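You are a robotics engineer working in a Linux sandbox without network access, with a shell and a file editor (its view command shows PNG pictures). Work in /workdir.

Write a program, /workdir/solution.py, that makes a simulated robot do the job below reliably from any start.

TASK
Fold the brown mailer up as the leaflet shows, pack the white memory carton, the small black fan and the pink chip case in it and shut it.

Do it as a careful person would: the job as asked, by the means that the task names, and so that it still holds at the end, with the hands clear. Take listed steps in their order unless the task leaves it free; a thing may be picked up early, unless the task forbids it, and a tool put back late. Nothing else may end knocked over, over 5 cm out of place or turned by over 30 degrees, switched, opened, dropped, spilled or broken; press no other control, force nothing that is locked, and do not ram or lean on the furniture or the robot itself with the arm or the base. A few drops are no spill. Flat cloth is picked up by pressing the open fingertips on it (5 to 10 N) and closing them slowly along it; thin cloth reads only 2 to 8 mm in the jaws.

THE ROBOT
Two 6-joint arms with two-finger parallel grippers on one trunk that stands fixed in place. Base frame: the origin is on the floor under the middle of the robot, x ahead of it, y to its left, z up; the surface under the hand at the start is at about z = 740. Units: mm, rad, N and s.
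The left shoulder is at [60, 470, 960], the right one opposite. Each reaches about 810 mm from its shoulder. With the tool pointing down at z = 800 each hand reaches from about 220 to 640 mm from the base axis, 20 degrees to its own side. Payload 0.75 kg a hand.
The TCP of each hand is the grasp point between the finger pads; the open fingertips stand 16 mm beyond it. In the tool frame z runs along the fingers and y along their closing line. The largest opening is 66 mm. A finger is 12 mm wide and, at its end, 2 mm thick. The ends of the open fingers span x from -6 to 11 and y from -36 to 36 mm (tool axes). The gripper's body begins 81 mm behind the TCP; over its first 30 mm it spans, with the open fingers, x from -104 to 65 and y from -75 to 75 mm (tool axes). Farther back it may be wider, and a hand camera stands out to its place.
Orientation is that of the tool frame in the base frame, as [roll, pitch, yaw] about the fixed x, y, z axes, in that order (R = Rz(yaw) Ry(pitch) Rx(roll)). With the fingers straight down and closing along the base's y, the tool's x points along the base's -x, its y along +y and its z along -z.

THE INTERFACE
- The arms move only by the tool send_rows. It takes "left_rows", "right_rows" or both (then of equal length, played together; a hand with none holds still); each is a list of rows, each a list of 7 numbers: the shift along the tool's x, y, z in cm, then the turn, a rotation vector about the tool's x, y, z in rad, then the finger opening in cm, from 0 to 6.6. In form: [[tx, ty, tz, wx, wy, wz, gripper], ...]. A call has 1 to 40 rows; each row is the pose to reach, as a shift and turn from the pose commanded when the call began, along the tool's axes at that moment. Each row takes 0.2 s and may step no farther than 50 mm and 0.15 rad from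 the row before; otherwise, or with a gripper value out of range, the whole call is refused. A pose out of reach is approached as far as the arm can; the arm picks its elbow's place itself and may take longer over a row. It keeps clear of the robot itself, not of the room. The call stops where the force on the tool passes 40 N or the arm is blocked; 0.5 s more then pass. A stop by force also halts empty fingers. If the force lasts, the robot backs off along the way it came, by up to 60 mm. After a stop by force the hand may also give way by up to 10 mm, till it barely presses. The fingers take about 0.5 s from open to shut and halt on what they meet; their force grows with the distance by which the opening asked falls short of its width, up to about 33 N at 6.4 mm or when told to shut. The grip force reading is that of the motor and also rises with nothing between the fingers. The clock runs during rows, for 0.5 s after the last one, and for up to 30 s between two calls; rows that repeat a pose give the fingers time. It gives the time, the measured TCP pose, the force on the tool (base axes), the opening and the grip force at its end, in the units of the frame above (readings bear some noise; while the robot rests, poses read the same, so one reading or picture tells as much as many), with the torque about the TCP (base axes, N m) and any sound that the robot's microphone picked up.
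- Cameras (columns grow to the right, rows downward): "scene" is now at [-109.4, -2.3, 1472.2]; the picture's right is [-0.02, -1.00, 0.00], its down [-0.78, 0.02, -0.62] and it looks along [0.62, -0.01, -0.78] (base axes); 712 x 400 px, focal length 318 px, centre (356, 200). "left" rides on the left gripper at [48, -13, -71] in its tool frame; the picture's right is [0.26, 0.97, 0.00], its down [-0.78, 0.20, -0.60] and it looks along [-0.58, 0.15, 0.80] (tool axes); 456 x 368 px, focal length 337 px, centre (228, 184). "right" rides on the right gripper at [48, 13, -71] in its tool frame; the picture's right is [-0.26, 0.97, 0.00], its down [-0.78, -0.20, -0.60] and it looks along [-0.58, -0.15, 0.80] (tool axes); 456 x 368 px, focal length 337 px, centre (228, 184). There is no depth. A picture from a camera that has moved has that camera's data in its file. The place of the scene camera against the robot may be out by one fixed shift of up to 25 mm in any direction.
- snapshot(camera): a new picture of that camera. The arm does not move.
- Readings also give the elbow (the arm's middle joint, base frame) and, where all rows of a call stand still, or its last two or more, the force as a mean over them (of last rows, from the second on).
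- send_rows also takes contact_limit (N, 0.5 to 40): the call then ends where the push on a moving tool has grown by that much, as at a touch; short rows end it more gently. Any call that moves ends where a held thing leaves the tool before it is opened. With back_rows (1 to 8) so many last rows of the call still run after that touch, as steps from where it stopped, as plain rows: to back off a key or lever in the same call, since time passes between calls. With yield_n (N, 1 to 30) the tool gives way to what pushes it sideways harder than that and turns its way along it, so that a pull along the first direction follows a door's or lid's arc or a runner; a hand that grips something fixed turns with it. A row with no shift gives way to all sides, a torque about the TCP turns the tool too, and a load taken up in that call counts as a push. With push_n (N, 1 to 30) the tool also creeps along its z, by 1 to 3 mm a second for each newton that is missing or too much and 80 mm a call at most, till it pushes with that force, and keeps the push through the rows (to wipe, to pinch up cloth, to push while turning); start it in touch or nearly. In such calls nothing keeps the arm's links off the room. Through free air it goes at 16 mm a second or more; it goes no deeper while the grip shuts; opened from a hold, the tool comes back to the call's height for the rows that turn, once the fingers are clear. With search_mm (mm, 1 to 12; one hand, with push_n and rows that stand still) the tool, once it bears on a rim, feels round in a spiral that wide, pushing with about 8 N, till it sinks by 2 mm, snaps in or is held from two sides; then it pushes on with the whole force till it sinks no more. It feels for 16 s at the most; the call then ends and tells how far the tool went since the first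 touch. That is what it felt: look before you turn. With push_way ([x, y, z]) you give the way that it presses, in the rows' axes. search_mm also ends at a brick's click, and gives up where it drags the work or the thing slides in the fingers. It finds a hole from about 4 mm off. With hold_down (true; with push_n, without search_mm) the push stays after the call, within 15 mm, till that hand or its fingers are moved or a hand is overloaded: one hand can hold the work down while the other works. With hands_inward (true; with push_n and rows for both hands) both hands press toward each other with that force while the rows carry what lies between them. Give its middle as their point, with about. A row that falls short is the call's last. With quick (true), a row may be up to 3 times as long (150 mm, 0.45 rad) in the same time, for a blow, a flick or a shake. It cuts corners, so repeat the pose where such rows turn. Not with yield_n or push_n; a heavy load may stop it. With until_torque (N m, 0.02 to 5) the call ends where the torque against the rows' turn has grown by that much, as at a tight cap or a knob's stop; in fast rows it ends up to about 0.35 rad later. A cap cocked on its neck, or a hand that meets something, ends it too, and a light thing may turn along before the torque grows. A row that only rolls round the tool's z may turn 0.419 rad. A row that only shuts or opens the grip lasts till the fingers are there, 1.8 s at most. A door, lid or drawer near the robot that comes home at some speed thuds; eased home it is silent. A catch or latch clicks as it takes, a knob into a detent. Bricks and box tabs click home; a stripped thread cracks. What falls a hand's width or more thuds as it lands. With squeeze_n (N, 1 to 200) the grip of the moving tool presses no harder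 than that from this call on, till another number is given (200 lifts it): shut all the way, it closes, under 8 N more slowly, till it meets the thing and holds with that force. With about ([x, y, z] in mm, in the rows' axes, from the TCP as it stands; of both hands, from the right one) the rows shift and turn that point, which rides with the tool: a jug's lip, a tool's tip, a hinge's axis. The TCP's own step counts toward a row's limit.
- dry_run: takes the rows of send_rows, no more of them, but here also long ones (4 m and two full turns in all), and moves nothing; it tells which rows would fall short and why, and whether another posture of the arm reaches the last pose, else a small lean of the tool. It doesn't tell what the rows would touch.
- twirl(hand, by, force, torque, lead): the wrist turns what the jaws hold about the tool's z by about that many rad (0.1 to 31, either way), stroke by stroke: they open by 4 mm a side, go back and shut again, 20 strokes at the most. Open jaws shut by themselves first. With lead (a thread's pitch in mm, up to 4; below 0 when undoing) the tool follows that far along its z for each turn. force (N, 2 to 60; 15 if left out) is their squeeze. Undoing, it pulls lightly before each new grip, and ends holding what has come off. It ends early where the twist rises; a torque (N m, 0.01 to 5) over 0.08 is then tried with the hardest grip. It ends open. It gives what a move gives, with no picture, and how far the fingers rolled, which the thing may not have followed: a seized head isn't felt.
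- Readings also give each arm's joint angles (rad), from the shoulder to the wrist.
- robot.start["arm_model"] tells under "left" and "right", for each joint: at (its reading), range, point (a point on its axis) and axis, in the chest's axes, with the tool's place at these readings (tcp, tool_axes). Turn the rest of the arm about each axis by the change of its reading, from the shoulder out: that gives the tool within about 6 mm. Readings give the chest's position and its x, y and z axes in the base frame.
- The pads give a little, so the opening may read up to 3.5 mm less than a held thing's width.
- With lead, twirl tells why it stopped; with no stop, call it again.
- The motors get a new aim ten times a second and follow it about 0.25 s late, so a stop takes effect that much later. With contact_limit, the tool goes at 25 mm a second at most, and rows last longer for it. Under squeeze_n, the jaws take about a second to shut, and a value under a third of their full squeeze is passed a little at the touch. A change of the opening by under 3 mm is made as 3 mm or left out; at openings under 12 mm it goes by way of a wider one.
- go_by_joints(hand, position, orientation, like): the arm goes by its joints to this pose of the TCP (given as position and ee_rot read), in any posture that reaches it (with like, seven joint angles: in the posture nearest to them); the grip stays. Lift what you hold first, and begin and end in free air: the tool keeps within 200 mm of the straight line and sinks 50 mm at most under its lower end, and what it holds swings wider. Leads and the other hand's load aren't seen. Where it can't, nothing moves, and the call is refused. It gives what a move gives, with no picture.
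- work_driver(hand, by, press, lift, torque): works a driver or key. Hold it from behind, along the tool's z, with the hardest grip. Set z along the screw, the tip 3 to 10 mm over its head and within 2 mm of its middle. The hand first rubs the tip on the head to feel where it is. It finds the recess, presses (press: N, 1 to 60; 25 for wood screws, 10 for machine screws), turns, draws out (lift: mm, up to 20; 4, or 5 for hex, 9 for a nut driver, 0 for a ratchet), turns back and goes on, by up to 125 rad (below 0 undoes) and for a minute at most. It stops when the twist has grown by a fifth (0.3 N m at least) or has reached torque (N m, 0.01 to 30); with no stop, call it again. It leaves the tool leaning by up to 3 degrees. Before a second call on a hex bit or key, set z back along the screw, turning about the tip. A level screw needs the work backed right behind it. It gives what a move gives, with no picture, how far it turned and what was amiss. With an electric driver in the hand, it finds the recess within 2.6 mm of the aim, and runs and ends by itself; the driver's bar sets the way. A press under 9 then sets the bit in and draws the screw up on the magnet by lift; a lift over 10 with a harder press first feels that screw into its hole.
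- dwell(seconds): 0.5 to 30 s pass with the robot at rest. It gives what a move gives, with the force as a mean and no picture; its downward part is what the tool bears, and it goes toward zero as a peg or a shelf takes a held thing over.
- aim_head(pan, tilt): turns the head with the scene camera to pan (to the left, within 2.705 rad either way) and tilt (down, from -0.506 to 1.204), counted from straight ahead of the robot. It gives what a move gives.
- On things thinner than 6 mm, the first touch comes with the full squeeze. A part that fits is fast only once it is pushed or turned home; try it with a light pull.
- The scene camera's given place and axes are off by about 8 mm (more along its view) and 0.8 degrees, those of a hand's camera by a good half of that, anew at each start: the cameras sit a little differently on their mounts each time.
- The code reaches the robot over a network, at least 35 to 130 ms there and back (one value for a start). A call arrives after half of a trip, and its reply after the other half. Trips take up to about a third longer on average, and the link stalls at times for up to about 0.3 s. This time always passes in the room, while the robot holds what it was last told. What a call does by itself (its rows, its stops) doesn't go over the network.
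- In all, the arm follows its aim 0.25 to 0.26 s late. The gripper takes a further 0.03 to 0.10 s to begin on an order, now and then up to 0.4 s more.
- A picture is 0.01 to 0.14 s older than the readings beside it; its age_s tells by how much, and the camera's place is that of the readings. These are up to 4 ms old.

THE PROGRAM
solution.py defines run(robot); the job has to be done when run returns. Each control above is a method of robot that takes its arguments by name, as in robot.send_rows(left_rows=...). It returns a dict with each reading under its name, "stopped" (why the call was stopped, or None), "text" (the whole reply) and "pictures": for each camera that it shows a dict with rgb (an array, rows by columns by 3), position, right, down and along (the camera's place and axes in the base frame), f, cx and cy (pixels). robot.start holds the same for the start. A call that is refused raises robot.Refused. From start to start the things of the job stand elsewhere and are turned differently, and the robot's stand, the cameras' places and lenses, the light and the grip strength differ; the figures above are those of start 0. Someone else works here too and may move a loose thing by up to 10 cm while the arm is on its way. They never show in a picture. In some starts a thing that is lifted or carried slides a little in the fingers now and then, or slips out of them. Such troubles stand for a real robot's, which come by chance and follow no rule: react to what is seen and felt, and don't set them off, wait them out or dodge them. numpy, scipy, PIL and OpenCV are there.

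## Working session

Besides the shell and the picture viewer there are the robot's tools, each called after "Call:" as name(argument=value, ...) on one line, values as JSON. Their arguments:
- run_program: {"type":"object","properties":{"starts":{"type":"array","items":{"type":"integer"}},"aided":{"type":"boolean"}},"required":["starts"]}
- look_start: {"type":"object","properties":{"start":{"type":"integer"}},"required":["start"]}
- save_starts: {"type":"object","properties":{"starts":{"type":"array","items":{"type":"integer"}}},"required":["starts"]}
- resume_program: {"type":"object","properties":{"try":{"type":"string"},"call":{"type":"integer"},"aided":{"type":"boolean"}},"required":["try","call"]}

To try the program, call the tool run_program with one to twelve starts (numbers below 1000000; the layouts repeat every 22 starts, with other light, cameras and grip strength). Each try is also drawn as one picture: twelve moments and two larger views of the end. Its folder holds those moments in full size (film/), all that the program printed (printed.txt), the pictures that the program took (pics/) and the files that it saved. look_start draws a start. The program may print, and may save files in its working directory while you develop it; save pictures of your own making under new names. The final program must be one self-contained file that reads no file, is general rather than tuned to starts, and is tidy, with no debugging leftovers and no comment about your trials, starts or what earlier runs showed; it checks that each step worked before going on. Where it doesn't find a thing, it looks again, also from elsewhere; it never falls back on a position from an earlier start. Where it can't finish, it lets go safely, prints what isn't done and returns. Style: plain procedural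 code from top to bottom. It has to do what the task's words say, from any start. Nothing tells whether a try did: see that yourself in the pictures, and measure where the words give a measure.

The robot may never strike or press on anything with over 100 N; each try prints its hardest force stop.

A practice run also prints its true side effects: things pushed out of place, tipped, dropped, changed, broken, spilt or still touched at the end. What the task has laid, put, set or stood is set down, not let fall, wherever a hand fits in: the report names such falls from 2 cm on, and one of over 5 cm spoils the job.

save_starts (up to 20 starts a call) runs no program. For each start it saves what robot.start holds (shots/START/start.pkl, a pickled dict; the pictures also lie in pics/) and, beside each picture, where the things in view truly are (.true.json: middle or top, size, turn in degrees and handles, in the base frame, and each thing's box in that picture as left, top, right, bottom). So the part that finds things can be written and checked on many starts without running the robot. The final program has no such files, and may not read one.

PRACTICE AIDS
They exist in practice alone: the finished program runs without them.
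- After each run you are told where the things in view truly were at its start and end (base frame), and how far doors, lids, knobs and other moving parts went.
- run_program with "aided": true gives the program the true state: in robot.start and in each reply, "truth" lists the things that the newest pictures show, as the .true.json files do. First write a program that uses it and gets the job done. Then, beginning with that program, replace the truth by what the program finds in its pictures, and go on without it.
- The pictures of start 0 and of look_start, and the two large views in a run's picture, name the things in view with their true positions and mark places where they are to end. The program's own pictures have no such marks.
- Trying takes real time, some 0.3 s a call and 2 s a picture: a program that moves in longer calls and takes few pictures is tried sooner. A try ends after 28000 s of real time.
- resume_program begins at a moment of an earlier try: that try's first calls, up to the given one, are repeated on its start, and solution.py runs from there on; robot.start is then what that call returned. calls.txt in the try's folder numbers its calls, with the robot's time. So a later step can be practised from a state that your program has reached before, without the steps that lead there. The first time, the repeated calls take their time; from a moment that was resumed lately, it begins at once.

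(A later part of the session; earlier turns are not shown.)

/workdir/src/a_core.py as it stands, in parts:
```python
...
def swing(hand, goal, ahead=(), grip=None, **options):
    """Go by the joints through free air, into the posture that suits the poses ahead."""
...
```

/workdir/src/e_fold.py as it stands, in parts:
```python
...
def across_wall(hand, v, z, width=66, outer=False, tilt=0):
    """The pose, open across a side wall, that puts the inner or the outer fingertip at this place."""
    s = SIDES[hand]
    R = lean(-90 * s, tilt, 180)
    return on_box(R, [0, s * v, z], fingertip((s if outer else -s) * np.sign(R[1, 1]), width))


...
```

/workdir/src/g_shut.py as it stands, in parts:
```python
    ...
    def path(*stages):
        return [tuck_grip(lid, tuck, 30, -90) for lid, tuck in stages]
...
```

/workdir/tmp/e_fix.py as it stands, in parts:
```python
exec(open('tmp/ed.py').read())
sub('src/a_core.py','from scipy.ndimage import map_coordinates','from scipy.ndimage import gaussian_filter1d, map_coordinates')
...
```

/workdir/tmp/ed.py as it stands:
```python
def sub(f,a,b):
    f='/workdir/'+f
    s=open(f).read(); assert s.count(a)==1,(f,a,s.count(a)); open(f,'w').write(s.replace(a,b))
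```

```bash
cd /workdir; cat src/e_fold.py
```

```text
# ---------------------------------------------------------------- handling the mailer

def on_box(R, p, point=TIP):
    """The tool pose that puts a point of the tool at p, with R and p given in the mailer's frame."""
    return NOW['box'] @ at(R, p, point)


def on_panel(panel, point, angles):
    return apply(folded(angles)[panel], point)


def on_lid(back, lid, r, v):
    return on_panel('lid', [121.9 + r, v, CARD / 2], dict(back=back, lid=lid))


def fingertip(side, width):
    return np.array([3., side * width / 2, 16])


def low_finger(R, width):
    return fingertip(-np.sign(R[2, 1]), width)


def press(hand, R, p, force, grip, point=TIP):
    p = np.asarray(p, float)
    swing(hand, on_box(R, p + 65 * Z, point), [on_box(R, p, point)], grip=grip, squeeze_n=200)
    place(hand, on_box(R, p + 9 * Z, point), tolerance=1.5)
    move(hand, on_box(R, p, point), step=6, push=-force * Z)
    ARM[hand]['way'] = np.zeros(6)
    move(hand, aimed(hand), push=-force * Z, rest=0)


def hold_down(hand, u, v, force, grip, least_tilt=30, bound_for=None):
    """Press on the flat card, leaning the hand as its reach asks, here and where the mailer is bound for."""
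    reach = max((apply(box, [u, v, 0])[:2] - ARM[hand]['points'][0][:2]
                 for box in (NOW['box'], bound_for) if box is not None), key=np.linalg.norm)
    azimuth = np.degrees(np.arctan2(reach[1], reach[0])) - heading(NOW['box'])
    tilt = np.clip((np.linalg.norm(reach) - 550) / 3.5, least_tilt, 45)
    press(hand, lean(azimuth, tilt, azimuth), [u, v, CARD + tilt / 9], force, grip)


def leave(hand, *shifts, **options):
    """Move a hand by shifts given in the mailer's frame, one after the other."""
    start = aimed(hand)
    move(hand, [pose(np.eye(3), NOW['box'][:3, :3] @ shift) @ start for shift in np.cumsum(shifts, 0)], **options)


def carry(hand, x, y, yaw, force=0, **leeway):
    """Slide the mailer by the part that a hand holds."""
    goal = spot(x, y, yaw, **leeway)
    move(hand, goal @ inverse(NOW['box']) @ aimed(hand), step=15, push=-force * Z)
    NOW['box'] = goal


def holds(hand, thinnest=1., thickest=5.):
    return thinnest < ARM[hand]['width'] < thickest


# ---------------------------------------------------------------- the front and back walls

def drag(goal, side, least_tilt):
    """Slide the mailer with a finger of each hand pressed on its flat side flaps."""
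    for attempt in attempts('the mailer does not slide into place', 6):
        rest = inverse(NOW['box']) @ goal
        if np.linalg.norm(rest[:2, 3]) < 8 + 2 * attempt and abs(heading(rest)) < 3.5 + attempt:
            return
        for hand in HANDS:
            v = side * SIDES[hand]
            ahead = side < 150 and apply(NOW['box'], [35, v, 0])[0] < max(300, NOW['edge'] + 25)
            hold_down(hand, 88 if ahead else 35, v, 10, 0, least_tilt, goal)
        stages = [NOW['box'] @ pose(turn(Z, heading(rest) * share), rest[:3, 3] * share) for share in (.25, .5, .75, 1)]
        paths = {hand: [at(aimed(hand)[:3, :3], apply(box @ inverse(NOW['box']) @ aimed(hand), TIP)) for box in stages]
                 for hand in HANDS}
        travel(paths, step=8, push={hand: 5 * unit((paths[hand][-1] - aimed(hand))[:3, 3] + Z) - 10 * Z for hand in HANDS})
        travel({hand: [raised(backed(tool(hand), 40), 30)] for hand in HANDS})
        NOW['box'] = goal
        look()


def crack_lid():
    """Push one wide-open finger along the table against the left wing's edge, and lift until the lid's crease gives."""
    R = lean(199, 6, 109)
    finger = low_finger(R, 66)
    overreach = np.linalg.norm((apply(NOW['box'], [62, 25, 0]) - ARM['right']['points'][0])[:2]) - 723
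    hold_down('right', 62, 25 - np.clip(1.15 * overreach, 0, 60), 18, 66, 43)
    press('left', R, [228, 107.6, -3], 2, 66, finger)
    move('left', on_box(R, [205.3, 99.8, -3], finger), step=3, push=-4 * Z, rest=3)
    move('left', [on_box(R, on_lid(0, lid, 83.4, 99.8) - Z, finger) for lid in (0, *range(4, 53, 6))], step=4, rest=0)
    leave('left', [0, 0, 30], [25, 8, 20])
    leave('right', [0, 0, 15], [-50, -80, 60])
    look(lid=15, back=0)


def stand_lid_up():
    """Push the raised wing's edge up with one finger, slide along to the lid and pinch it."""
    contact = low_finger(lean(199, 22, 109), 50) - 16 * Z
    path = [on_box(lean(np.interp(a, [20, 80], [199, 180]), np.interp(a, [40, 90], [22, 0]), np.interp(a, [20, 80], [109, 90])),
                   on_lid(0, a, np.interp(a, [10, 30], [96, 94]), 113), contact)
            for a in np.linspace(np.clip(angle('lid'), 11, 80), 91, 17)]
    outside = pose(np.eye(3), NOW['box'][:3, :3] @ [16, 2, -1.5]) @ path[0]
    hold_down('right', 62, -34, 15, 66, 41)
    swing('left', raised(outside, 65), path, grip=50, squeeze_n=200)
    place('left', outside, tolerance=2)
    move('left', path, step=10, rest=0)
    R = lean(0, 0, 90)
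    place('left', [on_box(R, on_lid(0, 91, 94, 48), contact), on_box(R, [122, 48, 90])], tolerance=9, tries=1, step=15)
    set_grip('left', 0, rest=2)
    leave('right', [0, 0, 15], [-50, -80, 60])
    NOW['angles'].update(back=3, lid=86)


def pinch_standing_lid():
    grip = on_box(lean(180, 90 - angle('back') - angle('lid'), 90), on_lid(angle('back'), angle('lid'), 86, 48))
    swing('left', backed(grip, 115), [grip], grip=50, squeeze_n=200)
    place('left', grip, tolerance=3)
    set_grip('left', 0, rest=2)


def take_lid():
    for _ in attempts('the lid does not come up', 10):
        if angle('back') + angle('lid') > 65:
            pinch_standing_lid()
        else:
            drag(spot(max(290, NOW['edge'] + 20), 140, -3, (10, 5, 0, -5, -10), (0, -10, -20), left=[294, 135, 266]), 122, 0)
            if angle('lid') < 6:
                crack_lid()
            if angle('lid') < 6:
                continue
            stand_lid_up()
        if holds('left'):
            return
        leave('left', [0, 0, 0], [0, 120, 20], grip=66)
        look(lid=angle('lid') / 2, back=angle('back'))


def crease_front():
    """With the front wall pressed flat, lift the base by the lid: that breaks the front crease."""
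    def lifted(a):
        return on_box(lean(180, np.interp(a, [0, 60], [0, 8]), 90),
                      [-59 + np.interp(a, [0, 60], [0, 12]), 48, 89] + 178 * turn(Y, -a)[:, 0])
    carry('left', max(396, NOW['edge'] + 130), 160, -15, turns=(0, -5, -10), right=[-97, -190, 145], left=[122, 48, 296])
    look('left', back=3, lid=86)
    hold_down('right', -80, -52, 14, 0)
    move('left', [lifted(a) for a in range(8, 65, 8)], step=12)
    wait(5)
    leave('right', [0, 0, 10], [-30, -40, 58])
    move('left', [lifted(a) for a in (48, 32, 16, 0)], step=15)
    look('left', front=32, back=3, lid=86)


def lid_grip(back):
    """The left hand's pose, pinching the lid, that holds the back wall at an angle."""
    upright = np.interp(back, [10, 60, 110, 130, 160], [90, 78, 78, 85, 105])
    lag = np.interp(back, [10, 80, 105, 130], [0, 11, 11, 6])
    return on_box(lean(180, 90 - upright + lag, 90), on_lid(back, upright - back, 86, 48))


def raise_back():
    carry('left', 368, 160, -8, turns=(0, -5, -10), right=[-37, -180, 145], left=[165, 48, 327])
    look('left', back=angle('back'), lid=angle('lid'))
    hold_down('right', -20, -45, 17, 66)
    forward_push = NOW['box'][:3, :3] @ [-3, 0, 0]
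    move('left', [lid_grip(a) for a in (*range(5, 96, 15), 104) if a > angle('back') - 5], step=12, push=forward_push)
    for force in (6, 10, 14, 18):
        move('left', lid_grip(122), step=12, push=forward_push - force * Z, rest=2)
        if NOW['reply']['left_force'][2] > 8:
            break
    leave('right', [0, -5, 20], [-20, -70, 60], [-30, -50, 50])
    move('left', lid_grip(135), step=10, push=-force * Z)
    look('left', back=132, lid=-52)


def pinch_lid_lower():
    """A lid that levers the fingers apart needs a longer hold."""
    set_grip('left', 16, rest=2)
    place('left', on_box(lean(180, 90 - angle('back') - angle('lid'), 90), on_lid(angle('back'), angle('lid'), 80, 48)),
          tolerance=4, tries=1, step=8)
    set_grip('left', 0, rest=2)


def overfold_back():
    """Card springs back by two fifths, so the wall goes far past upright and stays there a while."""
    move('left', [lid_grip(a) for a in (135, 145)], step=10, push=-6 * Z)
    for back in (152, 157, 161, 163, 163, 164, 164, 165, 165):
        move('left', lid_grip(back), step=10, push=-(back - 150.) * Z)
        wait(5)
        if tip('left')[2] < apply(lid_grip(156), TIP)[2] or NOW['reply']['left_force'][2] > 23.5:
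            break
    wait(6)
    move('left', [lid_grip(a) for a in (150, 135, 120)] + [on_box(lean(180, 12, 90), on_lid(100, -22, 86, 48))], step=15)
    set_grip('left', 66, rest=2)
    leave('left', [8, 30, 5], [0, 100, 5], [-60, 30, 10])
    look(back=90, lid=-24, left_back_ear=-35, right_back_ear=-35)


def front_grip(front, sideways=0, high=2):
    """The left hand's pose, pinching the front wall, that holds it at an angle."""
    return on_box(turn(Y, front - 90) @ lean(-90, sideways, -90),
                  on_panel('front', [-59 - 44, 55, CARD / 2], dict(front=front)) + high * Z)


def take_front():
    """Pinch the front wall's raised edge and turn the wall upright; the hand then leans out of the way."""
    def over(depth):
        edge = on_panel('front', [-122, 55, CARD / 2], NOW['angles'])
        return on_box(R, edge + (4 - .1 * depth) * turn(Y, -32)[:, 0] + depth * R[:, 2])
    for _ in attempts('the front wall does not stay in the fingers'):
        drag(spot(415, 140, -23, (0, -5, -10)), 200, 25)
        # Tilted straight away from its shoulder, the wrist would lock: the hand then leans aside a little.
        reach = np.array([-122, 55, 0]) - apply(inverse(NOW['box']), ARM['left']['points'][0])
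        aside = np.interp(np.degrees(np.arctan2(reach[1], reach[0])), [-22, 3], [0, -14])
        R = turn(Y, -32) @ lean(-90, aside, -90)
        raising = [front_grip(a, aside * share) for a, share in ((65, 1), (80, .7), (95, .3), (105, 0))]
        swing('left', over(-70), [over(19), *raising, front_grip(90, 33)], grip=44, squeeze_n=200)
        place('left', [over(-15), over(19)], tolerance=2)
        set_grip('left', 0, rest=2)
        lift('left', 24, step=8)
        if holds('left', 1, 8):
            break
        lift('left', 50, grip=44)
        look(front=angle('front'))
    move('left', raising, step=12)
    move('left', front_grip(90), step=15)
    move('left', [front_grip(90, sideways, 0) for sideways in (10, 20, 33)], step=15, push=-4 * Z)
    NOW['angles']['front'] = 88


def fold_walls():
    for _ in attempts('the front and back walls do not stay up', 5):
        if not holds('left'):
            take_lid()
        if angle('front') < 22:
            crease_front()
        if angle('front') >= 22 and holds('left'):
            raise_back()
            if angle('back') <= 115 and holds('left', 1, 14):
                pinch_lid_lower()
        if angle('back') > 115 and holds('left'):
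            overfold_back()
        if angle('back') > 78 and not holds('left'):
            break
    take_front()


# ---------------------------------------------------------------- the ears and the side walls

def behind_ear(side, wall, ear, high, out, gap):
    """A point behind an ear that stands at an angle on its upright wall."""
    name = '%s %s ear' % (side, wall)
    return on_panel(name, [(59 + high) * (1 if wall == 'back' else -1), SIDES[side] * (95 + out), CARD / 2 - gap],
                    {wall: 88, name: ear})


def fold_front_ear(hand):
    R, end = (lean(-85, 28, -115), 153) if hand == 'left' else (lean(110, 33, 185), 164)

    def behind(ear, high=30, out=40, gap=10):
        return on_box(R, behind_ear(hand, 'front', ear, high, out, gap))
    swing(hand, behind(0, 90, 75, 22), [behind(0), behind(end)], grip=0, squeeze_n=200)
    place(hand, behind(0, gap=22), tolerance=3)
    move(hand, [behind(ear) for ear in (*range(0, 121, 20), 135, 150, end)], step=12)
    wait(8)
    move(hand, [behind(ear, gap=12) for ear in (140, 120, 100, 80, 60)] + [behind(60, 60, 90, 15)], step=20)


def fold_back_ear(hand):
    """The closed fingers go in under the wing, behind the ear, and sweep it round."""
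    s = SIDES[hand]
    R = lean(-86 * s, 48, -150 * s)

    def behind(ear, gap=6, out=42):
        return on_box(lean(-s * np.interp(ear, [25, 150], [86, 72]), np.interp(ear, [50, 120], [48, 40]), -150 * s),
                      behind_ear(hand, 'back', ear, 20, out, gap))

    def beside(u, v, z):
        return on_box(R, [u, s * v, z])
    way_in = [beside(118, 170, 36), beside(118, 122, 18)]
    sweep = [beside(95, 131, 18), beside(70, 140, 18)] + [behind(ear) for ear in (25, 50, 75, 100, 120, 135, 150, 156)]
    way_out = [behind(140, 12), behind(120, 12, 38), behind(100, 12, 33), behind(80, 12, 33), beside(26, 190, 50), beside(10, 210, 100)]
    swing(hand, beside(60, 215, 70), way_in + sweep + way_out, grip=0)
    place(hand, way_in, tolerance=3)
    move(hand, sweep, step=12)
    wait(8)
    move(hand, way_out, step=20)


def raise_side(hand, holder, pivot):
    """The holder tips the mailer, a finger goes under the side flap, and lifts it against the ears."""
    s, held = SIDES[hand], aimed(holder)
    R = lean(-112 * s, 40, -22 * s)
    finger = low_finger(R, 66)

    def under(outer, out):
        return on_box(R, on_panel(hand + ' outer', [25, s * (98.25 + out), 0], {hand + ' outer': outer}), finger)

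    def beside(v, z):
        return on_box(R, [25, s * v, z], finger)
    swing(hand, beside(265, 80), [under(0, 112), under(97, 100)], grip=66)
    tipping = turn(X, s * np.degrees(64 / (229 + pivot)))
    axis = np.array([0, -s * pivot, 0])
    move(holder, NOW['box'] @ pose(tipping, axis - tipping @ axis) @ inverse(NOW['box']) @ held, step=10)
    place(hand, [beside(245, 36), beside(232, 24), beside(210, 15)], tolerance=3)
    move(holder, held, step=10, push=-10 * Z)
    move(hand, [under(a, np.interp(a, [7, 40, 90], [113, 110, 100])) for a in (14, 20, 28, 36, 48, 60, 75, 90, 97)], step=12)
    wait(3)
    move(hand, [under(a, 105) for a in (75, 55, 35)] + [under(35, 150), beside(280, 140)], step=20)


def right_back_wall(hand):
    """Pull the back wall upright by its ear, which would else stand in the way of the rolled flap."""
    R, v = lean(0, 20, 180), 95 * SIDES[hand]
    swing(hand, on_box(R, [-5, v, 140]), [on_box(R, [18, v, 20])], grip=40, squeeze_n=200)
    place(hand, [on_box(R, [12, v, 76]), on_box(R, [28, v, 32])], tolerance=2, tries=2)
    set_grip(hand, 0, rest=3)
    set_grip(hand, 0, squeeze_n=6)
    move(hand, on_box(R, [19, v, 22]), step=4, push=-4 * Z, rest=3)
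    set_grip(hand, 40, rest=2, squeeze_n=200)
    move(hand, on_box(R, [-5, v, 140]))


def across_wall(hand, v, z, width=66, outer=False, tilt=0):
    """The pose, open across a side wall, that puts the inner or the outer fingertip at this place."""
    s = SIDES[hand]
    R = lean(-90 * s, tilt, 180)
    return on_box(R, [0, s * v, z], fingertip((s if outer else -s) * np.sign(R[1, 1]), width))


def roll_side(hand):
    """The inner finger rolls the flap over the ears; the outer one rights a flap that has sprung back curled."""
    if angle(hand + ' top') + angle(hand + ' inner') < 60:
        path = [across_wall(hand, v, z) for v, z in (
            (230, 120), (215, 68), (180, 75), (150, 92), (120, 102), (100, 104), (80, 101), (62, 92), (54, 76), (52, 56))]
    else:
        path = [across_wall(hand, v, z, outer=True, tilt=tilt) for v, z, tilt in (
            (200, 100, 35), (170, 34, 35), (130, 36, 35), (115, 42, 35), (103, 45, 35), (103, 49, 15), (105, 52, 0))]
    swing(hand, path[0], [across_wall(hand, 62, 28)], grip=66, squeeze_n=200)
    place(hand, path[1], tolerance=3)
    move(hand, path[2:], step=12)
    for v, z, width in ((54, 50, 54), (58, 36, 46), (64, 24, 38)):
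        move(hand, across_wall(hand, v, z, width), grip=width, step=10, rest=2)


def squeeze_wall(hand):
    """Both fingers squeeze the rolled flap; pushed down in a light hold, its tabs click home."""
    move(hand, across_wall(hand, 72, 18, 30), grip=30, step=10, rest=2)
    move(hand, across_wall(hand, 94, 23, 0), grip=0, step=3)
    set_grip(hand, 0, rest=3)
    for z in (17, 12):
        if NOW['clicks'] < 2:
            move(hand, across_wall(hand, 94, z, 0), rest=3, step=4, push=-5 * Z, squeeze_n=6)
    move(hand, across_wall(hand, 94, 23, 0), rest=3, squeeze_n=200)


def fold_ears(hand, holder):
    folds = {hand + ' front ear': fold_front_ear, hand + ' back ear': fold_back_ear}
    for attempt in attempts('the %s ears do not stay in' % hand, 4):
        for name, fold in folds.items():
            if angle(name) < 84:
                fold(hand)
        look(holder, **dict.fromkeys(folds, 92))
        if min(map(angle, folds)) >= 81 - 2 * attempt:
            return


def raise_flap(hand, holder, pivot):
    for _ in attempts('the %s flap does not come up' % hand, 4):
        raise_side(hand, holder, pivot)
        look(holder, **{hand + ' outer': 46})
        if angle(hand + ' outer') > 30:
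            return


def lock_wall(hand, holder):
    """Roll a side flap in until both its tabs have clicked; the hand keeps its grip on the finished wall."""
    locked = {hand + ' outer': 90, hand + ' top': 82, hand + ' inner': 98, hand + ' front ear': 90, hand + ' back ear': 90}
    NOW['clicks'] = 0
    for _ in attempts('the %s wall does not lock' % hand, 4):
        roll_side(hand)
        for _ in range(3):
            squeeze_wall(hand)
            if NOW['clicks'] >= 2 and holds(hand, 5, 12):
                NOW['angles'].update(locked)
                return
        set_grip(hand, 50, rest=2)
        lift(hand, 100)
        look(holder, **locked)


def fold_sides():
    carry('left', 402, 130, -22, 8, turns=(0, -3), right=[4, -167, 198])
    look('left', front=88)
    fold_ears('right', 'left')
    raise_flap('right', 'left', 229)
    carry('left', 355, 92, 0, 5, right=[-3, -81, 266])
    look('left')
    right_back_wall('right')
    lock_wall('right', 'left')
    set_grip('left', 24, rest=2)
    move('left', backed(aimed('left'), 75))
    carry('right', 365, 105, -5, 5)
    look('right', front=87, back=88, lid=-12)
    fold_ears('left', 'right')
    raise_flap('left', 'right', 99)
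    lock_wall('left', 'right')
```

```bash
cd /workdir; cat src/f_pack.py; cat dev/r66.py dev/r66a.py; cat dev/fakeall.sh; cat dev/mk.py
```

```text
# ---------------------------------------------------------------- packing

ITEMS = {
    'memory carton': dict(size=(92, 40, 17), colour=(205, 203, 195), label=(47, 31), print=(95, 115, 165), place=-39),
    'fan': dict(size=(50, 50, 16), colour=(48, 48, 48), label=(15, 15), print=(200, 195, 180), place=32),
    'chip case': dict(size=(61, 41, 16), colour=(205, 126, 146), label=(43, 24), print=(165, 155, 143), place=-5.5)}
ON_BOARD, ON_TABLE, IN_MAILER = (8, (105, 133, 152)), (0, (175, 175, 172)), (CARD, (120, 92, 66))
HUES = np.array([[.3, .3, .3], [3, -3, 0], [.8, .8, -1.6]]).T
HAND_BODY = np.array([(x, y, z) for x, half in ((-104, 28), (-34, 75), (24, 75), (63, 28))
                      for y in (-half, half) for z in (-78, -135)])


def match_top(view, item, ground, near, reach, yaws, pitch):
    """The score (1 at best), place and turn at which an item's top, with a little ground round it, fits a picture best."""
    half = int(np.hypot(*item['size'][:2]) / 2 / pitch) + 3
    corner = np.asarray(near[:2]) - reach - half * pitch
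    chart = from_above(view, view['rgb'] @ HUES, corner, [int(2 * reach / pitch) + 2 * half + 1] * 2, pitch,
                       TABLE + ground[0] + item['size'][2], cv2.BORDER_REPLICATE)
    grid, found = np.dstack(np.mgrid[-half:half + 1, -half:half + 1][::-1]) * pitch, []
    for yaw in yaws:
        def within(size, margin=0):
            beyond = (abs(grid @ turn(Z, yaw)[:2, :2]) - np.divide(size[:2], 2)).max(2, keepdims=True)
            return np.clip((margin - beyond) / pitch + .5, 0, 1)
        top, label = within(item['size']), within(item['label'])
        template = ((1 - top) * ground[1] + (top - label) * item['colour'] + label * item['print']) @ HUES
        weight = np.float32(within(item['size'], 6) > .5)
        template = np.float32(weight * (template - (weight * template).sum((0, 1)) / weight.sum()))
        sums = [cv2.matchTemplate(layer, weight, cv2.TM_CCORR) for layer in (*cv2.split(chart), (chart ** 2).sum(2))]
        spread = sums[3] - sum(total ** 2 for total in sums[:3]) / weight.sum() + 600 * weight.sum()
        scores = cv2.matchTemplate(chart, template, cv2.TM_CCORR) / np.sqrt(spread * (template ** 2).sum())
        _, score, _, cell = cv2.minMaxLoc(scores)
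        found.append((score, *(corner + (np.array(cell) + half) * pitch), yaw))
    return max(found)


def match_item(view, name, near, reach, grounds=(ON_BOARD, ON_TABLE)):
    """An item's pose (at its bottom) within reach of a point, on the ground that fits best, and its score."""
    found = []
    for ground in grounds:
        _, x, y, yaw = match_top(view, ITEMS[name], ground, near, reach, range(0, 180, 10), 3.)
        found.append((*match_top(view, ITEMS[name], ground, (x, y), 5, yaw + np.arange(-7.5, 8, 1.5), .8), ground[0]))
    score, x, y, yaw, height = max(found)
    return pose(turn(Z, yaw), [x, y, TABLE + height]), score


def sightings(name):
    """Where an item seems to lie, and how surely: to the scene camera, then to the right hand's from several places."""
    stand_back()
    yield match_item(picture('scene'), name, [450, -250], 290)
    for y in (-330, -130, 30):
        swing('right', facing('right', [300, y, 1070], [430, y, TABLE]), grip=66, rest=2)
        yield match_item(picture('right'), name, [430, y], 200)


def way_into_box(name, grip):
    """The right hand's poses from beside the mailer to an item's place in it."""
    place = ITEMS[name]['place']
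    return [NOW['box'] @ pose(turn(Z, yaw), p) @ grip
            for yaw, p in ((-32, [-50, -200, 84]), (0, [3, place, 84]), (0, [3, place, CARD]))]


def choose_grip(name, item):
    """Of the ways to take an item across its width, the one that the arm follows best: the item's turn and the grip."""
    def strain(path):
        body = apply(path[-1], HAND_BODY)
        crowding = np.minimum(PLATE[0] - body[:, 0], PLATE[1] + 15 - body[:, 2]).max()
        return posture_for('right', path)[1] + max(0, crowding) / 2
    length, width, _ = ITEMS[name]['size']
    choices = []
    for tilt in (8, 13, 18, 23):
        grip = at(lean(0, tilt, 180), [0, 0, 6 + tilt / 12])
        setting_down = strain(way_into_box(name, grip))
        for turned in range(0, 360, 90 if length == width else 180):
            taking = item @ pose(turn(Z, turned), np.zeros(3)) @ grip
            detour = abs(heading(inverse(NOW['box']) @ item @ pose(turn(Z, turned), np.zeros(3))))
            choices.append((setting_down + strain([raised(taking, 80), taking]) + tilt / 20 + detour / 200, turned, grip))
    return min(choices, key=lambda choice: choice[0])[1:]


def gaps_beside(view, name, item):
    """The free width on an item's left and right, up to the items that are still to be packed."""
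    across = np.array([100., -100])
    for other in list(ITEMS)[list(ITEMS).index(name) + 1:]:
        there, score = match_item(view, other, item[:3, 3], 75)
        top = apply(inverse(item) @ there, np.mgrid[-.5:.5:41j, -.5:.5:41j, :1].reshape(3, -1).T * ITEMS[other]['size'])
        if score > .52 and np.linalg.norm((there - item)[:2, 3]) > 35:
            across = np.r_[across, top[abs(top[:, 0]) < 13, 1]]
    return np.array([across[across > 0].min(), -across[across <= 0].max()]) - ITEMS[name]['size'][1] / 2


def close_in(name, item):
    """Bring the hand's camera over an item, following it if it is moved; gives its pose, the grip and the gaps, or None."""
    period = 90 if name == 'fan' else 180
    for _ in range(4):
        turned, grip = choose_grip(name, item)
        item = item @ pose(turn(Z, turned), np.zeros(3))
        hover = item @ grip @ pose(np.eye(3), [14, 0, -60])
        if posture_for('right', [raised(hover, 25), item @ grip])[1] > 12:
            break
        swing('right', raised(hover, 25), [item @ grip], grip=66, squeeze_n=200)
        place('right', hover, tolerance=3, rest=2)
        view = picture('right')
        seen, score = match_item(view, name, item[:3, 3], 130)
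        if score < .52:
            break
        twist = (heading(seen) - heading(item) + period / 2) % period - period / 2
        moved = np.linalg.norm((seen - item)[:2, 3])
        item = pose(turn(Z, heading(item) + twist), seen[:3, 3])
        if moved < 20 and abs(twist) < 20:
            return item, grip, gaps_beside(view, name, item)
        lift_clear('right')
    lift_clear('right')


def pick(name, aside):
    """Shut the right hand on an item, unless a finger lands on something; gives the grip, or None if none is seen."""
    width = ITEMS[name]['size'][1]
    for item, score in sightings(name):
        found = close_in(name, item) if score > .42 else None
        if found:
            item, grip, gaps = found
            left, right = np.clip((gaps - 3) / 2, 3, min(10, 33 - width / 2))
            NOW['taken from'] = taking = item @ pose(np.eye(3), Y * ((left - right) / 2 + aside)) @ grip
            place('right', raised(taking, 22), tolerance=1.5, grip=width + left + right)
            move('right', taking, step=10)
            if (tip('right') - apply(taking, TIP))[2] < 6:
                place('right', taking, tolerance=1.5, tries=2, rest=0)
                set_grip('right', 0, rest=3)
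            return grip


def lift_clear(hand):
    low = TABLE + 110 - tip(hand)[2]
    if low > 0:
        lift(hand, low)


def make_room():
    """Open the fingers between the carton and the fan, to leave a gap for the chip case."""
    R = lean(0, 18, 180)
    place('right', [on_box(R, [6, -5.5, 80]), on_box(R, [6, -5.5, 30])], grip=0, tolerance=1.5)
    place('right', on_box(R, [6, -5.5, 10]), tolerance=1.5, tries=2, step=10)
    unload('right')
    for width in (20, 32, 42):
        set_grip('right', width, rest=2)
    set_grip('right', 24, rest=2)
    lift('right', 80, step=15)


def set_down(goal):
    place('right', raised(goal, 24), tolerance=1.5, step=15)
    move('right', goal, step=6, push=-2 * Z)
    unload('right')
    set_grip('right', min(66, ARM['right']['width'] + 6), rest=3)
    lift('right', 18, step=4, rest=0)
    lift('right', 67, step=15)


def peer_inside(name):
    grip = choose_grip(name, NOW['box'])[1]
    over = NOW['box'] @ pose(np.eye(3), [8, 0, 95]) @ grip
    swing('right', way_into_box(name, grip)[0], [over], grip=66)
    move('right', over, rest=2)


def lies_inside(name):
    """Whether the right hand's camera, which is over the mailer, sees an item in it."""
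    item, score = match_item(picture('right'), name, NOW['box'][:3, 3], 70, [IN_MAILER])
    return score > .5 and (abs(apply(inverse(NOW['box']), item[:3, 3])[:2]) < [45, 80]).all()


def pack(name):
    def held():
        return ARM['right']['grip'] == 0 and holds('right', ITEMS[name]['size'][1] - 6, ITEMS[name]['size'][1] + 4)
    for attempt in attempts('the %s is not found or does not stay in the fingers' % name, 6):
        grip = pick(name, (0, 0, 2.5, -2.5)[attempt % 4])
        maybe_inside = grip is None
        if held():
            lift('right', 70, step=15)
        if held():
            swing('right', way_into_box(name, grip)[0], way_into_box(name, grip)[1:])
        if held() and not in_place():
            look('right')
        if held():
            maybe_inside = True
            move('right', way_into_box(name, grip)[1], step=20)
        if held():
            set_down(way_into_box(name, grip)[2])
            if lies_inside(name):
                return
        if ARM['right']['grip'] == 0:
            set_grip('right', 66, rest=2)
        lift_clear('right')
        if maybe_inside:
            peer_inside(name)
            if lies_inside(name):
                return


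def let_go_of_wall(hand):
    set_grip(hand, 30, rest=2)
    leave(hand, [0, 0, 85], [-20, 80 * SIDES[hand], 40])


def take_wall(hand, holder=None):
    R, v = lean(0, 0, 180), 94 * SIDES[hand]
    for _ in attempts('the %s wall does not stay in the fingers' % hand):
        swing(hand, on_box(R, [-10, v * 1.6, 130]), [on_box(R, [0, v, 40])], grip=34, squeeze_n=200)
        place(hand, [on_box(R, [0, v, 100]), on_box(R, [0, v, 75])], tolerance=2)
        move(hand, on_box(R, [0, v, 38]), step=12)
        set_grip(hand, 0, rest=3)
        if holds(hand, 5, 12):
            return
        let_go_of_wall(hand)
        look(holder)


def push_off_wall(hand):
    """Slide the fingers down the wall that they hold and open them: that pushes an item out of the wing's way."""
    set_grip(hand, 15, rest=2)
    place(hand, raised(aimed(hand), -28), tolerance=2, tries=2, step=8)
    for width in (30, 44, 0):
        set_grip(hand, width, rest=3)


def gather_items():
    take_wall('left')
    carry('left', 360, 85, -5, 3)
    look('left')
    take_wall('right', 'left')
    for hand in HANDS:
        push_off_wall(hand)
    for hand in HANDS:
        let_go_of_wall(hand)
    look()


def pack_all():
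    let_go_of_wall('right')
    park('right')
    carry('left', 360, 80, 44, 3, right=[-78, 36, 206])
    let_go_of_wall('left')
    look(front=87, back=88, lid=-12)
    pack('memory carton')
    pack('fan')
    make_room()
    pack('chip case')
    look()
    gather_items()
def adopt():
    for h in HANDS:
        a=ARM[h]; a['aim']=joints(h); a['grip']=0; a['adrift']=True
        a['command']=forward(h,a['q']-sag_and_friction(h,a['q'])[0])
    a=ARM['left']; q=solve('left',across_wall('left',94,23,0),a['aim'])[0]
    a['way']=np.clip(np.linalg.solve(jacobian('left',q)[1],np.r_[Z,0,0,0])/np.radians(.03),-1,1); a['aim']=q
    a['command']=forward('left',q-a['offset']+lead('left',q,a['way'],np.zeros(3)))
    NOW['clicks']=0
    picture('left'); picture('right'); st('left'); st('right'); say('TRUE',{short(k):v for k,v in DBG['A'].items()})
def truth_of_items(tag):
    say(tag,*['%s %s %.0f'%(n[0],(inverse(DBG['G']@DBG['B'])@true_item(n))[:3,3],heading(inverse(DBG['G']@DBG['B'])@true_item(n))) for n in ITEMS if true_item(n) is not None])
def gather_items(_f=gather_items):
    truth_of_items('BEFORE'); _f(); truth_of_items('AFTER')
def resume():
    adopt()
    for _ in range(2):
        squeeze_wall('left')
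        if NOW['clicks']>=2: break
    else: return
    NOW['angles'].update({'left outer':90,'left top':82,'left inner':98})
    pack_all()
cd /workdir; (python3 dev/fake.py $* 0 1 2 3 4 5 6 7 8 9 > tmp/f1.txt & python3 dev/fake.py $* 10 11 12 13 14 15 16 17 18 19 > tmp/f2.txt; wait); grep -hv '^  ' tmp/f1.txt tmp/f2.txt | sed "s/'//g;s/(396,160,-15),//;s/(368,160,-8),//;s/(415,140,-23),//;s/(402,130,-22),//;s/(355,92,0),//;s/(365,105,-5),//;s/(360,80,44),//;s/,(360,85,-5)//;s/,(408,100,0)//;s/(285,140,-3),//"; grep -h '^  ' tmp/f1.txt tmp/f2.txt | tr -d "(,'" | awk '{j=4; while(j<NF && $j !~ /^-?[0-9q]/) j++; k=$1; for(i=2;i<j;i++) k=k" "$i; n[k]++; if(n[k]<8) v[k]=v[k]" "$j} END{for(k in n) print k,n[k]":",v[k]}' | sort | cut -c1-170
# mk.py [aid=track,item] [extra files] [@run_start:call]: build solution.py (dev) = src/* + harness
import sys,pickle,glob,base64
S=None; AID=[]; src=''.join(open(f).read()+'\n' for f in sorted(glob.glob('/workdir/src/*.py')))+open('/workdir/dev/h2.py').read()
for a in sys.argv[1:]:
    if a[0]=='@':
        r,n=a[1:].split(':'); S=(int(n),pickle.load(open(f'/workdir/runs/{r}/states.pkl','rb'))[int(n)])
    elif a.startswith('aid='): AID=a[4:].split(',')
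    else: src+=open(f'/workdir/dev/{a}.py').read()+'\n'
open('/workdir/solution.py','w').write(src+'AID=%r\nimport base64\nSTATE=pickle.loads(base64.b64decode(%r))\n'%(AID,base64.b64encode(pickle.dumps(S))))
```

```bash
cd /workdir; cat dev/fake.py; cat dev/h2.py
```

```text
# offline: play the choreography on a perfect robot; report reach, clearance
import sys,glob,json,time
exec(open('/workdir/dev/geo.py').read())
_track=track
for f in sorted(glob.glob('/workdir/src/[c-g]_*.py')): exec(open(f).read())
FULL='-f' in sys.argv
def caller():
    f=sys._getframe(2); n=[]
    while f and f.f_code.co_name!='<module>':
        if f.f_code.co_name not in('travel','move','place','lift','leave','send'): n.append(f.f_code.co_name)
        f=f.f_back
    return n
def lead(*a): return np.zeros(6)
SEEN={}
def note(k,v,txt):
    if k not in SEEN or v<SEEN[k][0]: SEEN[k]=(v,txt)
def send(commands,**o):
    c=caller(); where='<'.join(c[:3]); n=max(map(len,commands.values())); NOW['t']+=.2*n+.6
    for h,P in commands.items():
        arm=ARM[h]; q=arm['q']; g='left' if h=='right' else 'right'; lo,hi=arm['range'].T
        for i,M in enumerate(P):
            q0=q; q,m=solve(h,M,q)
            if np.abs(q-q0).max()>.35: note((where,h,'jump'),-np.abs(q-q0).max(),'%.2f q5 %.2f'%(np.abs(q-q0).max(),q[4]))
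            mg=np.minimum(q-lo,hi-q)
            if c[0]!='swing' and abs(q[4])<.17: note((where,h,'wrist'),abs(q[4]),round(abs(q[4]),2))
            if mg.min()<.035: note((where,h,'limit'),mg.min(),'q%d'%(mg.argmin()+1))
            if i%2 and i<len(P)-1: continue
            w=round(arm['grip']/10)*10; r,z=vs_room(h,M,w)
            if r<15: note((where,h,'plate'),r,r)
            if z<30: note((where,h,'table'),z,z)
            if np.linalg.norm(M[:3,3]-tool(g)[:3,3])<330 and FULL:
                a,b=(M,w),(tool(g),round(ARM[g]['grip']/10)*10); hh=vs_hand(*a,*b) if h=='left' else vs_hand(*b,*a)
                if hh[0]<18: note((where,h,'hand'),hh[0],hh)
            if FULL and (c[0]=='swing' or 'let_go' in c[0] or c[0] in('pack','pick','lift_clear','make_room','take_wall')) and M[2,3]<1100:
                for d,k,p in vs_box(h,inverse(NOW['box'])@M,w,NOW['angles'],15 if c[0]=='swing' else 4): note((where,h,p),d,(d,k))
        if np.abs(q-arm['aim']).max()>.1 and len(P)>3: note((where,h,'branch'),-1,(q-arm['aim']).round(2))
        arm.update(q=arm['aim'].copy(),command=P[-1],width=arm['grip'])
    return True
def travel(paths,step=25.,push=None,rest=1,_t=travel,**o):
    r=_t(paths,step,push,rest,**o)
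    for h,P in paths.items():
        q=ARM[h]['aim']
        for M in P[-1:]:
            m=np.linalg.norm(apply(M,TIP)-apply(aimed(h),TIP))
            if m>2: note(('<'.join(caller()[:3]),h,'miss'),-m,round(m))
    return r
def anchor(h): pass
def roll_side(h,_r=roll_side): _r(h); NOW['clicks']=2
def wait(s): NOW['t']+=s
def holds(h,*a): return ARM[h]['grip']==0
def set_grip(h,w,_s=set_grip,**k):
    r=_s(h,w,**k); ARM[h]['width']=max(w,17); return r
def unload(h): pass
RND=np.random.default_rng(int(time.time()))
def in_place(): return True
def lies_inside(n): return True
def lock_wall(h,g,_l=lock_wall):
    if "-c" in sys.argv: NOW["angles"].update({h+" outer":50,h+" top":62,h+" inner":56})
    _l(h,g)
def do_job(): survey(); fold_walls(); fold_sides(); pack_all(); fold_wings(); shut()
def track(v,e,d): NOW['angles'].update(e); _t2(v,d); return True
def _t2(v,d):
    if '-r' in sys.argv and NOW.pop('shifted',0): NOW['box']=NOW['box']@pose(turn(Z,RND.choice([-3,3])),[*RND.choice([-6,6],2),0])
def spot(*a,_s=spot,**k): NOW['shifted']=1; return _s(*a,**k)
def drag(goal,*a,_d=drag): POSES.append((*goal[:2,3].round().astype(int).tolist(),round(heading(goal)))); _d(goal,*a)
def raise_back(_r=raise_back): _r(); NOW['box']=NOW['box']@pose(np.eye(3),[-24,0,0])
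_pic=picture
def picture(c): return None
def near_edge(v,_n=near_edge):
    e=_n(_pic('scene')); POSES.append(int(e)); return e
def chart_obstacles(v,_c=chart_obstacles): pass
def calibrate(): stand_back()
def match_item(v,name,near,reach,*a):
    t=[t for t in TH if name in t['name']][0]; return pose(turn(Z,t['yaw']),[*t['centre'][:2],748]),1
def carry(h,*a,_c=carry,**k): _c(h,*a,**k); POSES.append((*NOW['box'][:2,3].round().astype(int).tolist(),round(heading(NOW['box']))))
def choose_grip(name,item,_c=choose_grip):
    t,g=_c(name,item); M=item@pose(turn(Z,t),np.zeros(3)); m=posture_for('right',[raised(M@g,80),M@g])[1]+posture_for('right',way_into_box(name,g))[1]; POSES.append((name[0],round(np.degrees(np.arccos(-g[2,2]))),round(m))); return t,g
class R0:
    def snapshot(s,camera): return S
for n in [int(a) for a in sys.argv[1:] if a[0]!='-']:
    S=pickle.load(open(f'/workdir/shots/{n}/start.pkl','rb')); NOW.clear(); connect(R0(),S); SEEN.clear(); POSES=[]
    TH=json.load(open(sorted(glob.glob(f'/workdir/shots/{n}/pics/*scene*.true.json'))[0]))['things']
    m=[t for t in TH if t['name']=='brown mailer'][0]; NOW['box']=BOX(*m['centre'][:2],(m['yaw']+270)%360-180); NOW['t']=0; NOW['reply']=dict(text='click',left_force=[0,0,10])
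    chart_obstacles.__defaults__[0](_pic('scene'))
    try: do_job()
    except GiveUp as e:
        import traceback; print('GIVEUP',e,[f.name for f in traceback.extract_tb(sys.exc_info()[2])][2:])
    print(n,'t',round(NOW['t']),str(POSES).replace(' ',''))
    for k,(v,t) in SEEN.items(): print('   ',*k,t)

# ======== dev harness 2: logs every move, keeps the looks; AID says which parts use the truth
import pickle, sys, time, os, traceback
np.set_printoptions(precision=1,suppress=True,linewidth=220)
DBG=dict(n=0,S={},A={},T={},G=np.eye(4),shown={},k=0,B=None)
def say(*a): print(DBG['n'],*a,file=DBG['out'],flush=True)
def mine(n):
    n=n[13:].replace(' wall top',' top').replace(' wall','').replace(' flap','').replace('lid wing','wing'); return n
def short(n):
    w=n.split(); return {'front':'fw','back':'bw','lid':'lid','tuck':'tk'}.get(n) or w[0][0].upper()+w[1][0]
def note(r):
    for t in r.get('truth') or []:
        if 'now' in t and t['name'].startswith('brown'): DBG['A'][mine(t['name'])]=t['now']
        elif t['name']=='brown mailer': DBG['B']=pose(turn(Z,t['yaw']+90),[t['centre'][0],t['centre'][1],740]); DBG['m']=t
        else: DBG['T'][t['name']]=t
class Spy:
    def __init__(s,r): s.r=r; s.start=r.start; s.Refused=r.Refused
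    def __getattr__(s,k):
        def f(**kw):
            keep(); r=getattr(s.r,k)(**kw); DBG['n']+=1; note(r)
            if k=='snapshot': DBG['shot']=r['pictures'][kw['camera']]
            if r.get('stopped') or 'short' in r['text']: say('STOP',where(),str(r.get('stopped'))[:90],[l[40:170] for l in r['text'].split('\n') if 'short' in l])
            for l in r['text'].split('\n'):
                if 'heard' in l: say('HEARD',l[-60:])
            return r
        return f
def keep(): DBG['S'][DBG['n']]=pickle.dumps((ARM,{k:v for k,v in NOW.items() if k not in('robot','reply','room','blue')},SEATS,DBG['G']))
def where():
    f=sys._getframe(1)
    while f and f.f_code.co_name in('where','f','send','travel','move','place','lift','leave','set_grip','swing','wait','st','press','unload','carry','look','track','picture','match_item','sightings','attempts','<listcomp>'): f=f.f_back
    return '%s:%d'%(f.f_code.co_name,f.f_lineno-f.f_code.co_firstlineno)
def delta():
    d={k:v for k,v in DBG['A'].items() if abs(v-DBG['shown'].get(k,0))>=2.5}; DBG['shown'].update(d)
    return ' '.join('%s=%.0f'%(short(k),v) for k,v in d.items())
def slip():
    if DBG['B'] is None: return ''
    E=inverse(NOW['box'])@DBG['G']@DBG['B']; e=(round(E[0,3]),round(E[1,3]),round(heading(E)),DBG['m']['tilt'])
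    return 'box%d,%d,%d,t%d'%e if max(map(abs,e))>1 else ''
def st(h,tag=''):
    if 'box' not in NOW: return
    B=NOW['box']; r=NOW['reply']
    say(where()+tag,h[0],'%.0f,%.0f,%.0f'%tuple(apply(inverse(B),tip(h))),'g%.1f/%.0f'%(r[h+'_gripper_width'],r[h+'_grasp_force']),'F%.0f,%.0f,%.0f'%tuple(np.array(r[h+'_force'])@B[:3,:3]),delta(),slip())
def send(commands,*a,_f=send,**o):
    r=_f(commands,*a,**o); DBG['h']=list(commands)[0]; w=where()
    quiet=sys._getframe(1).f_code.co_name=='travel' and 'place' in [sys._getframe(k).f_code.co_name for k in (2,3)]
    if not quiet and (not w.startswith(('park','stand_back','calib')) or delta_pending()): st(DBG['h'])
    return r
def delta_pending(): return any(abs(v-DBG['shown'].get(k,0))>=2.5 for k,v in DBG['A'].items())
def place(hand,path,_f=place,**o):
    r=_f(hand,path,**o); st(hand,'e%.1f'%r); return r
def wait(seconds,_f=wait): _f(seconds); st(DBG['h'],'w')
def picture(camera,_f=picture):
    v=_f(camera); s=dict(DBG['shot']); s['rgb']=cv2.imencode('.png',s['rgb'])[1]; v['shot']=s; return v
def dump(kind,views,**k):
    DBG['k']+=1
    pickle.dump(dict(kind=kind,where=where(),n=DBG['n'],shots=[(v['camera'],v['shot']) for v in views],ARM=ARM,SEATS=SEATS,box=NOW.get('box'),angles=dict(NOW.get('angles',{})),
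        true_box=None if DBG['B'] is None else DBG['G']@DBG['B'],true_angles=dict(DBG['A']),things=DBG['T'],G=DBG['G'],tilt=DBG.get('m',{}).get('tilt'),**k),open('look%03d.pkl'%DBG['k'],'wb'))
def calibrate(_f=calibrate):
    _f()
    if DBG['B'] is not None: DBG['G']=NOW['box']@inverse(DBG['B'])
    say('CAL t',NOW['reply']['t'],NOW['box'][:2,3],round(heading(NOW['box']),1),'G',None if DBG['B'] is None else ((NOW['box']-DBG['B'])[:2,3],round(heading(DBG['G']),1)),*[np.degrees(ARM[h]['offset']) for h in HANDS])
def track(views,expected,doubtful,*a,_f=track,**k):
    dump('look',views,doubtful=doubtful,expected=expected); before=slip(); r=True; t=time.time()
    if 'track' in AID: NOW['box']=DBG['G']@DBG['B']; NOW['angles'].update(DBG['A'])
    else: r=_f(views,expected,doubtful,*a,**k)
    err=' '.join('%s%+.0f'%(short(n),angle(n)-v) for n,v in DBG['A'].items() if abs(angle(n)-v)>4)
    say('LOOK',DBG['k'],where(),'t%.0f'%NOW['reply']['t'],'(%.0f,%.0f,%.0f)'%(*NOW['box'][:2,3],heading(NOW['box'])),'was',before,' '.join('%s=%.0f'%(short(n),angle(n)) for n in doubtful),'| err',slip(),err,r,'%.0fs'%(time.time()-t)); return r
def true_item(name):
    t=[t for k,t in DBG['T'].items() if name in k]
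    return DBG['G']@pose(turn(Z,t[0]['yaw']),[*t[0]['centre'][:2],t[0]['foot_top_z'][0]]) if t else None
def match_item(view,name,near,reach,*a,_f=match_item):
    dump('item',[view],name=name,near=near,reach=reach); T=true_item(name)
    M,s=(T,1) if 'item' in AID else _f(view,name,near,reach,*a)
    say('ITEM',DBG['k'],where(),name,M[:3,3],round(heading(M)),'%.2f'%s,'err',None if T is None else ((M-T)[:3,3],round((heading(M)-heading(T)+45)%90-45))); return M,s
def pack(name,_f=pack):
    _f(name); v=picture('right'); dump('packed',[v],name=name)
    if DBG['B'] is not None: say('PACKED',*['%s %s %.0f t%s'%(n[0],(inverse(DBG['G']@DBG['B'])@true_item(n))[:3,3],heading(inverse(DBG['G']@DBG['B'])@true_item(n)),[t['tilt'] for k,t in DBG['T'].items() if n in k][0]) for n in ITEMS if true_item(n) is not None])
def let_go(_f=let_go):
    e=sys.exc_info(); say('GIVEUP',e[1],[f.name for f in traceback.extract_tb(e[2])][1:]); _f()
def run(robot,_f=globals().get('run')):
    DBG['out']=open('out.txt','w'); note(robot.start); robot=Spy(robot)
    try:
        if STATE:
            DBG['n']=STATE[0]; a,n,s,DBG['G']=pickle.loads(STATE[1]); ARM.update(a); NOW.update(n); SEATS.update(s); NOW['robot']=robot; NOW['reply']=robot.start
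            if 'left_position' in robot.start: take_readings(robot.start)
            chart_obstacles(picture('scene')); resume()
        elif 'do_job' in globals(): connect(robot,robot.start); do_job()
        else: _f(robot)
    except GiveUp as e: say('GIVEUP',e,[f.name for f in traceback.extract_tb(sys.exc_info()[2])][1:]); print('GIVEUP',e)
    finally:
        say('END t',NOW['reply']['t'],' '.join('%s=%.0f'%(short(k),v) for k,v in DBG['A'].items())); keep(); pickle.dump(DBG['S'],open('states.pkl','wb'))
```

```bash
cd /workdir; cat tmp/ed.py; python3 - <<'E'
exec(open('tmp/ed.py').read())
sub('src/e_fold.py',"swing(hand, path[0], [across_wall(hand, 62, 28)], grip=66, squeeze_n=200)","swing(hand, path[0], path[1:] + [across_wall(hand, 62, 28)], grip=66, squeeze_n=200)")
E
time python3 dev/fake.py -f -c 3 | grep -i 'roll\|squeeze\|give\|^3'; python3 dev/fake.py -f 3 | grep -i 'roll\|squeeze\|give\|^3'
```

```text
def sub(f,a,b):
    f='/workdir/'+f
    s=open(f).read(); assert s.count(a)==1,(f,a,s.count(a)); open(f,'w').write(s.replace(a,b))
3 t 806 [240,(290,140,-3),(396,160,-15),(368,160,-8),(415,140,-23),(402,130,-22),(355,92,0),(365,105,-5),(360,80,44),('m',13,0),('f',18,0),('c',13,0),(360,85,-5),(408,96,0)]
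    roll_side<roll_side<lock_wall right limit q6
    roll_side<roll_side<lock_wall right hand (11, 'hous', 'body')
    roll_side<roll_side<lock_wall left limit q4
    squeeze_wall<lock_wall<lock_wall left limit q4
    set_grip<set_grip<squeeze_wall left limit q4
3 t 801 [240,(290,140,-3),(396,160,-15),(368,160,-8),(415,140,-23),(402,130,-22),(355,92,0),(365,105,-5),(360,80,44),('m',13,0),('f',18,0),('c',13,0),(360,85,-5),(408,96,0)]
real	0m22.301s
user	0m22.027s
sys	0m0.134s
```

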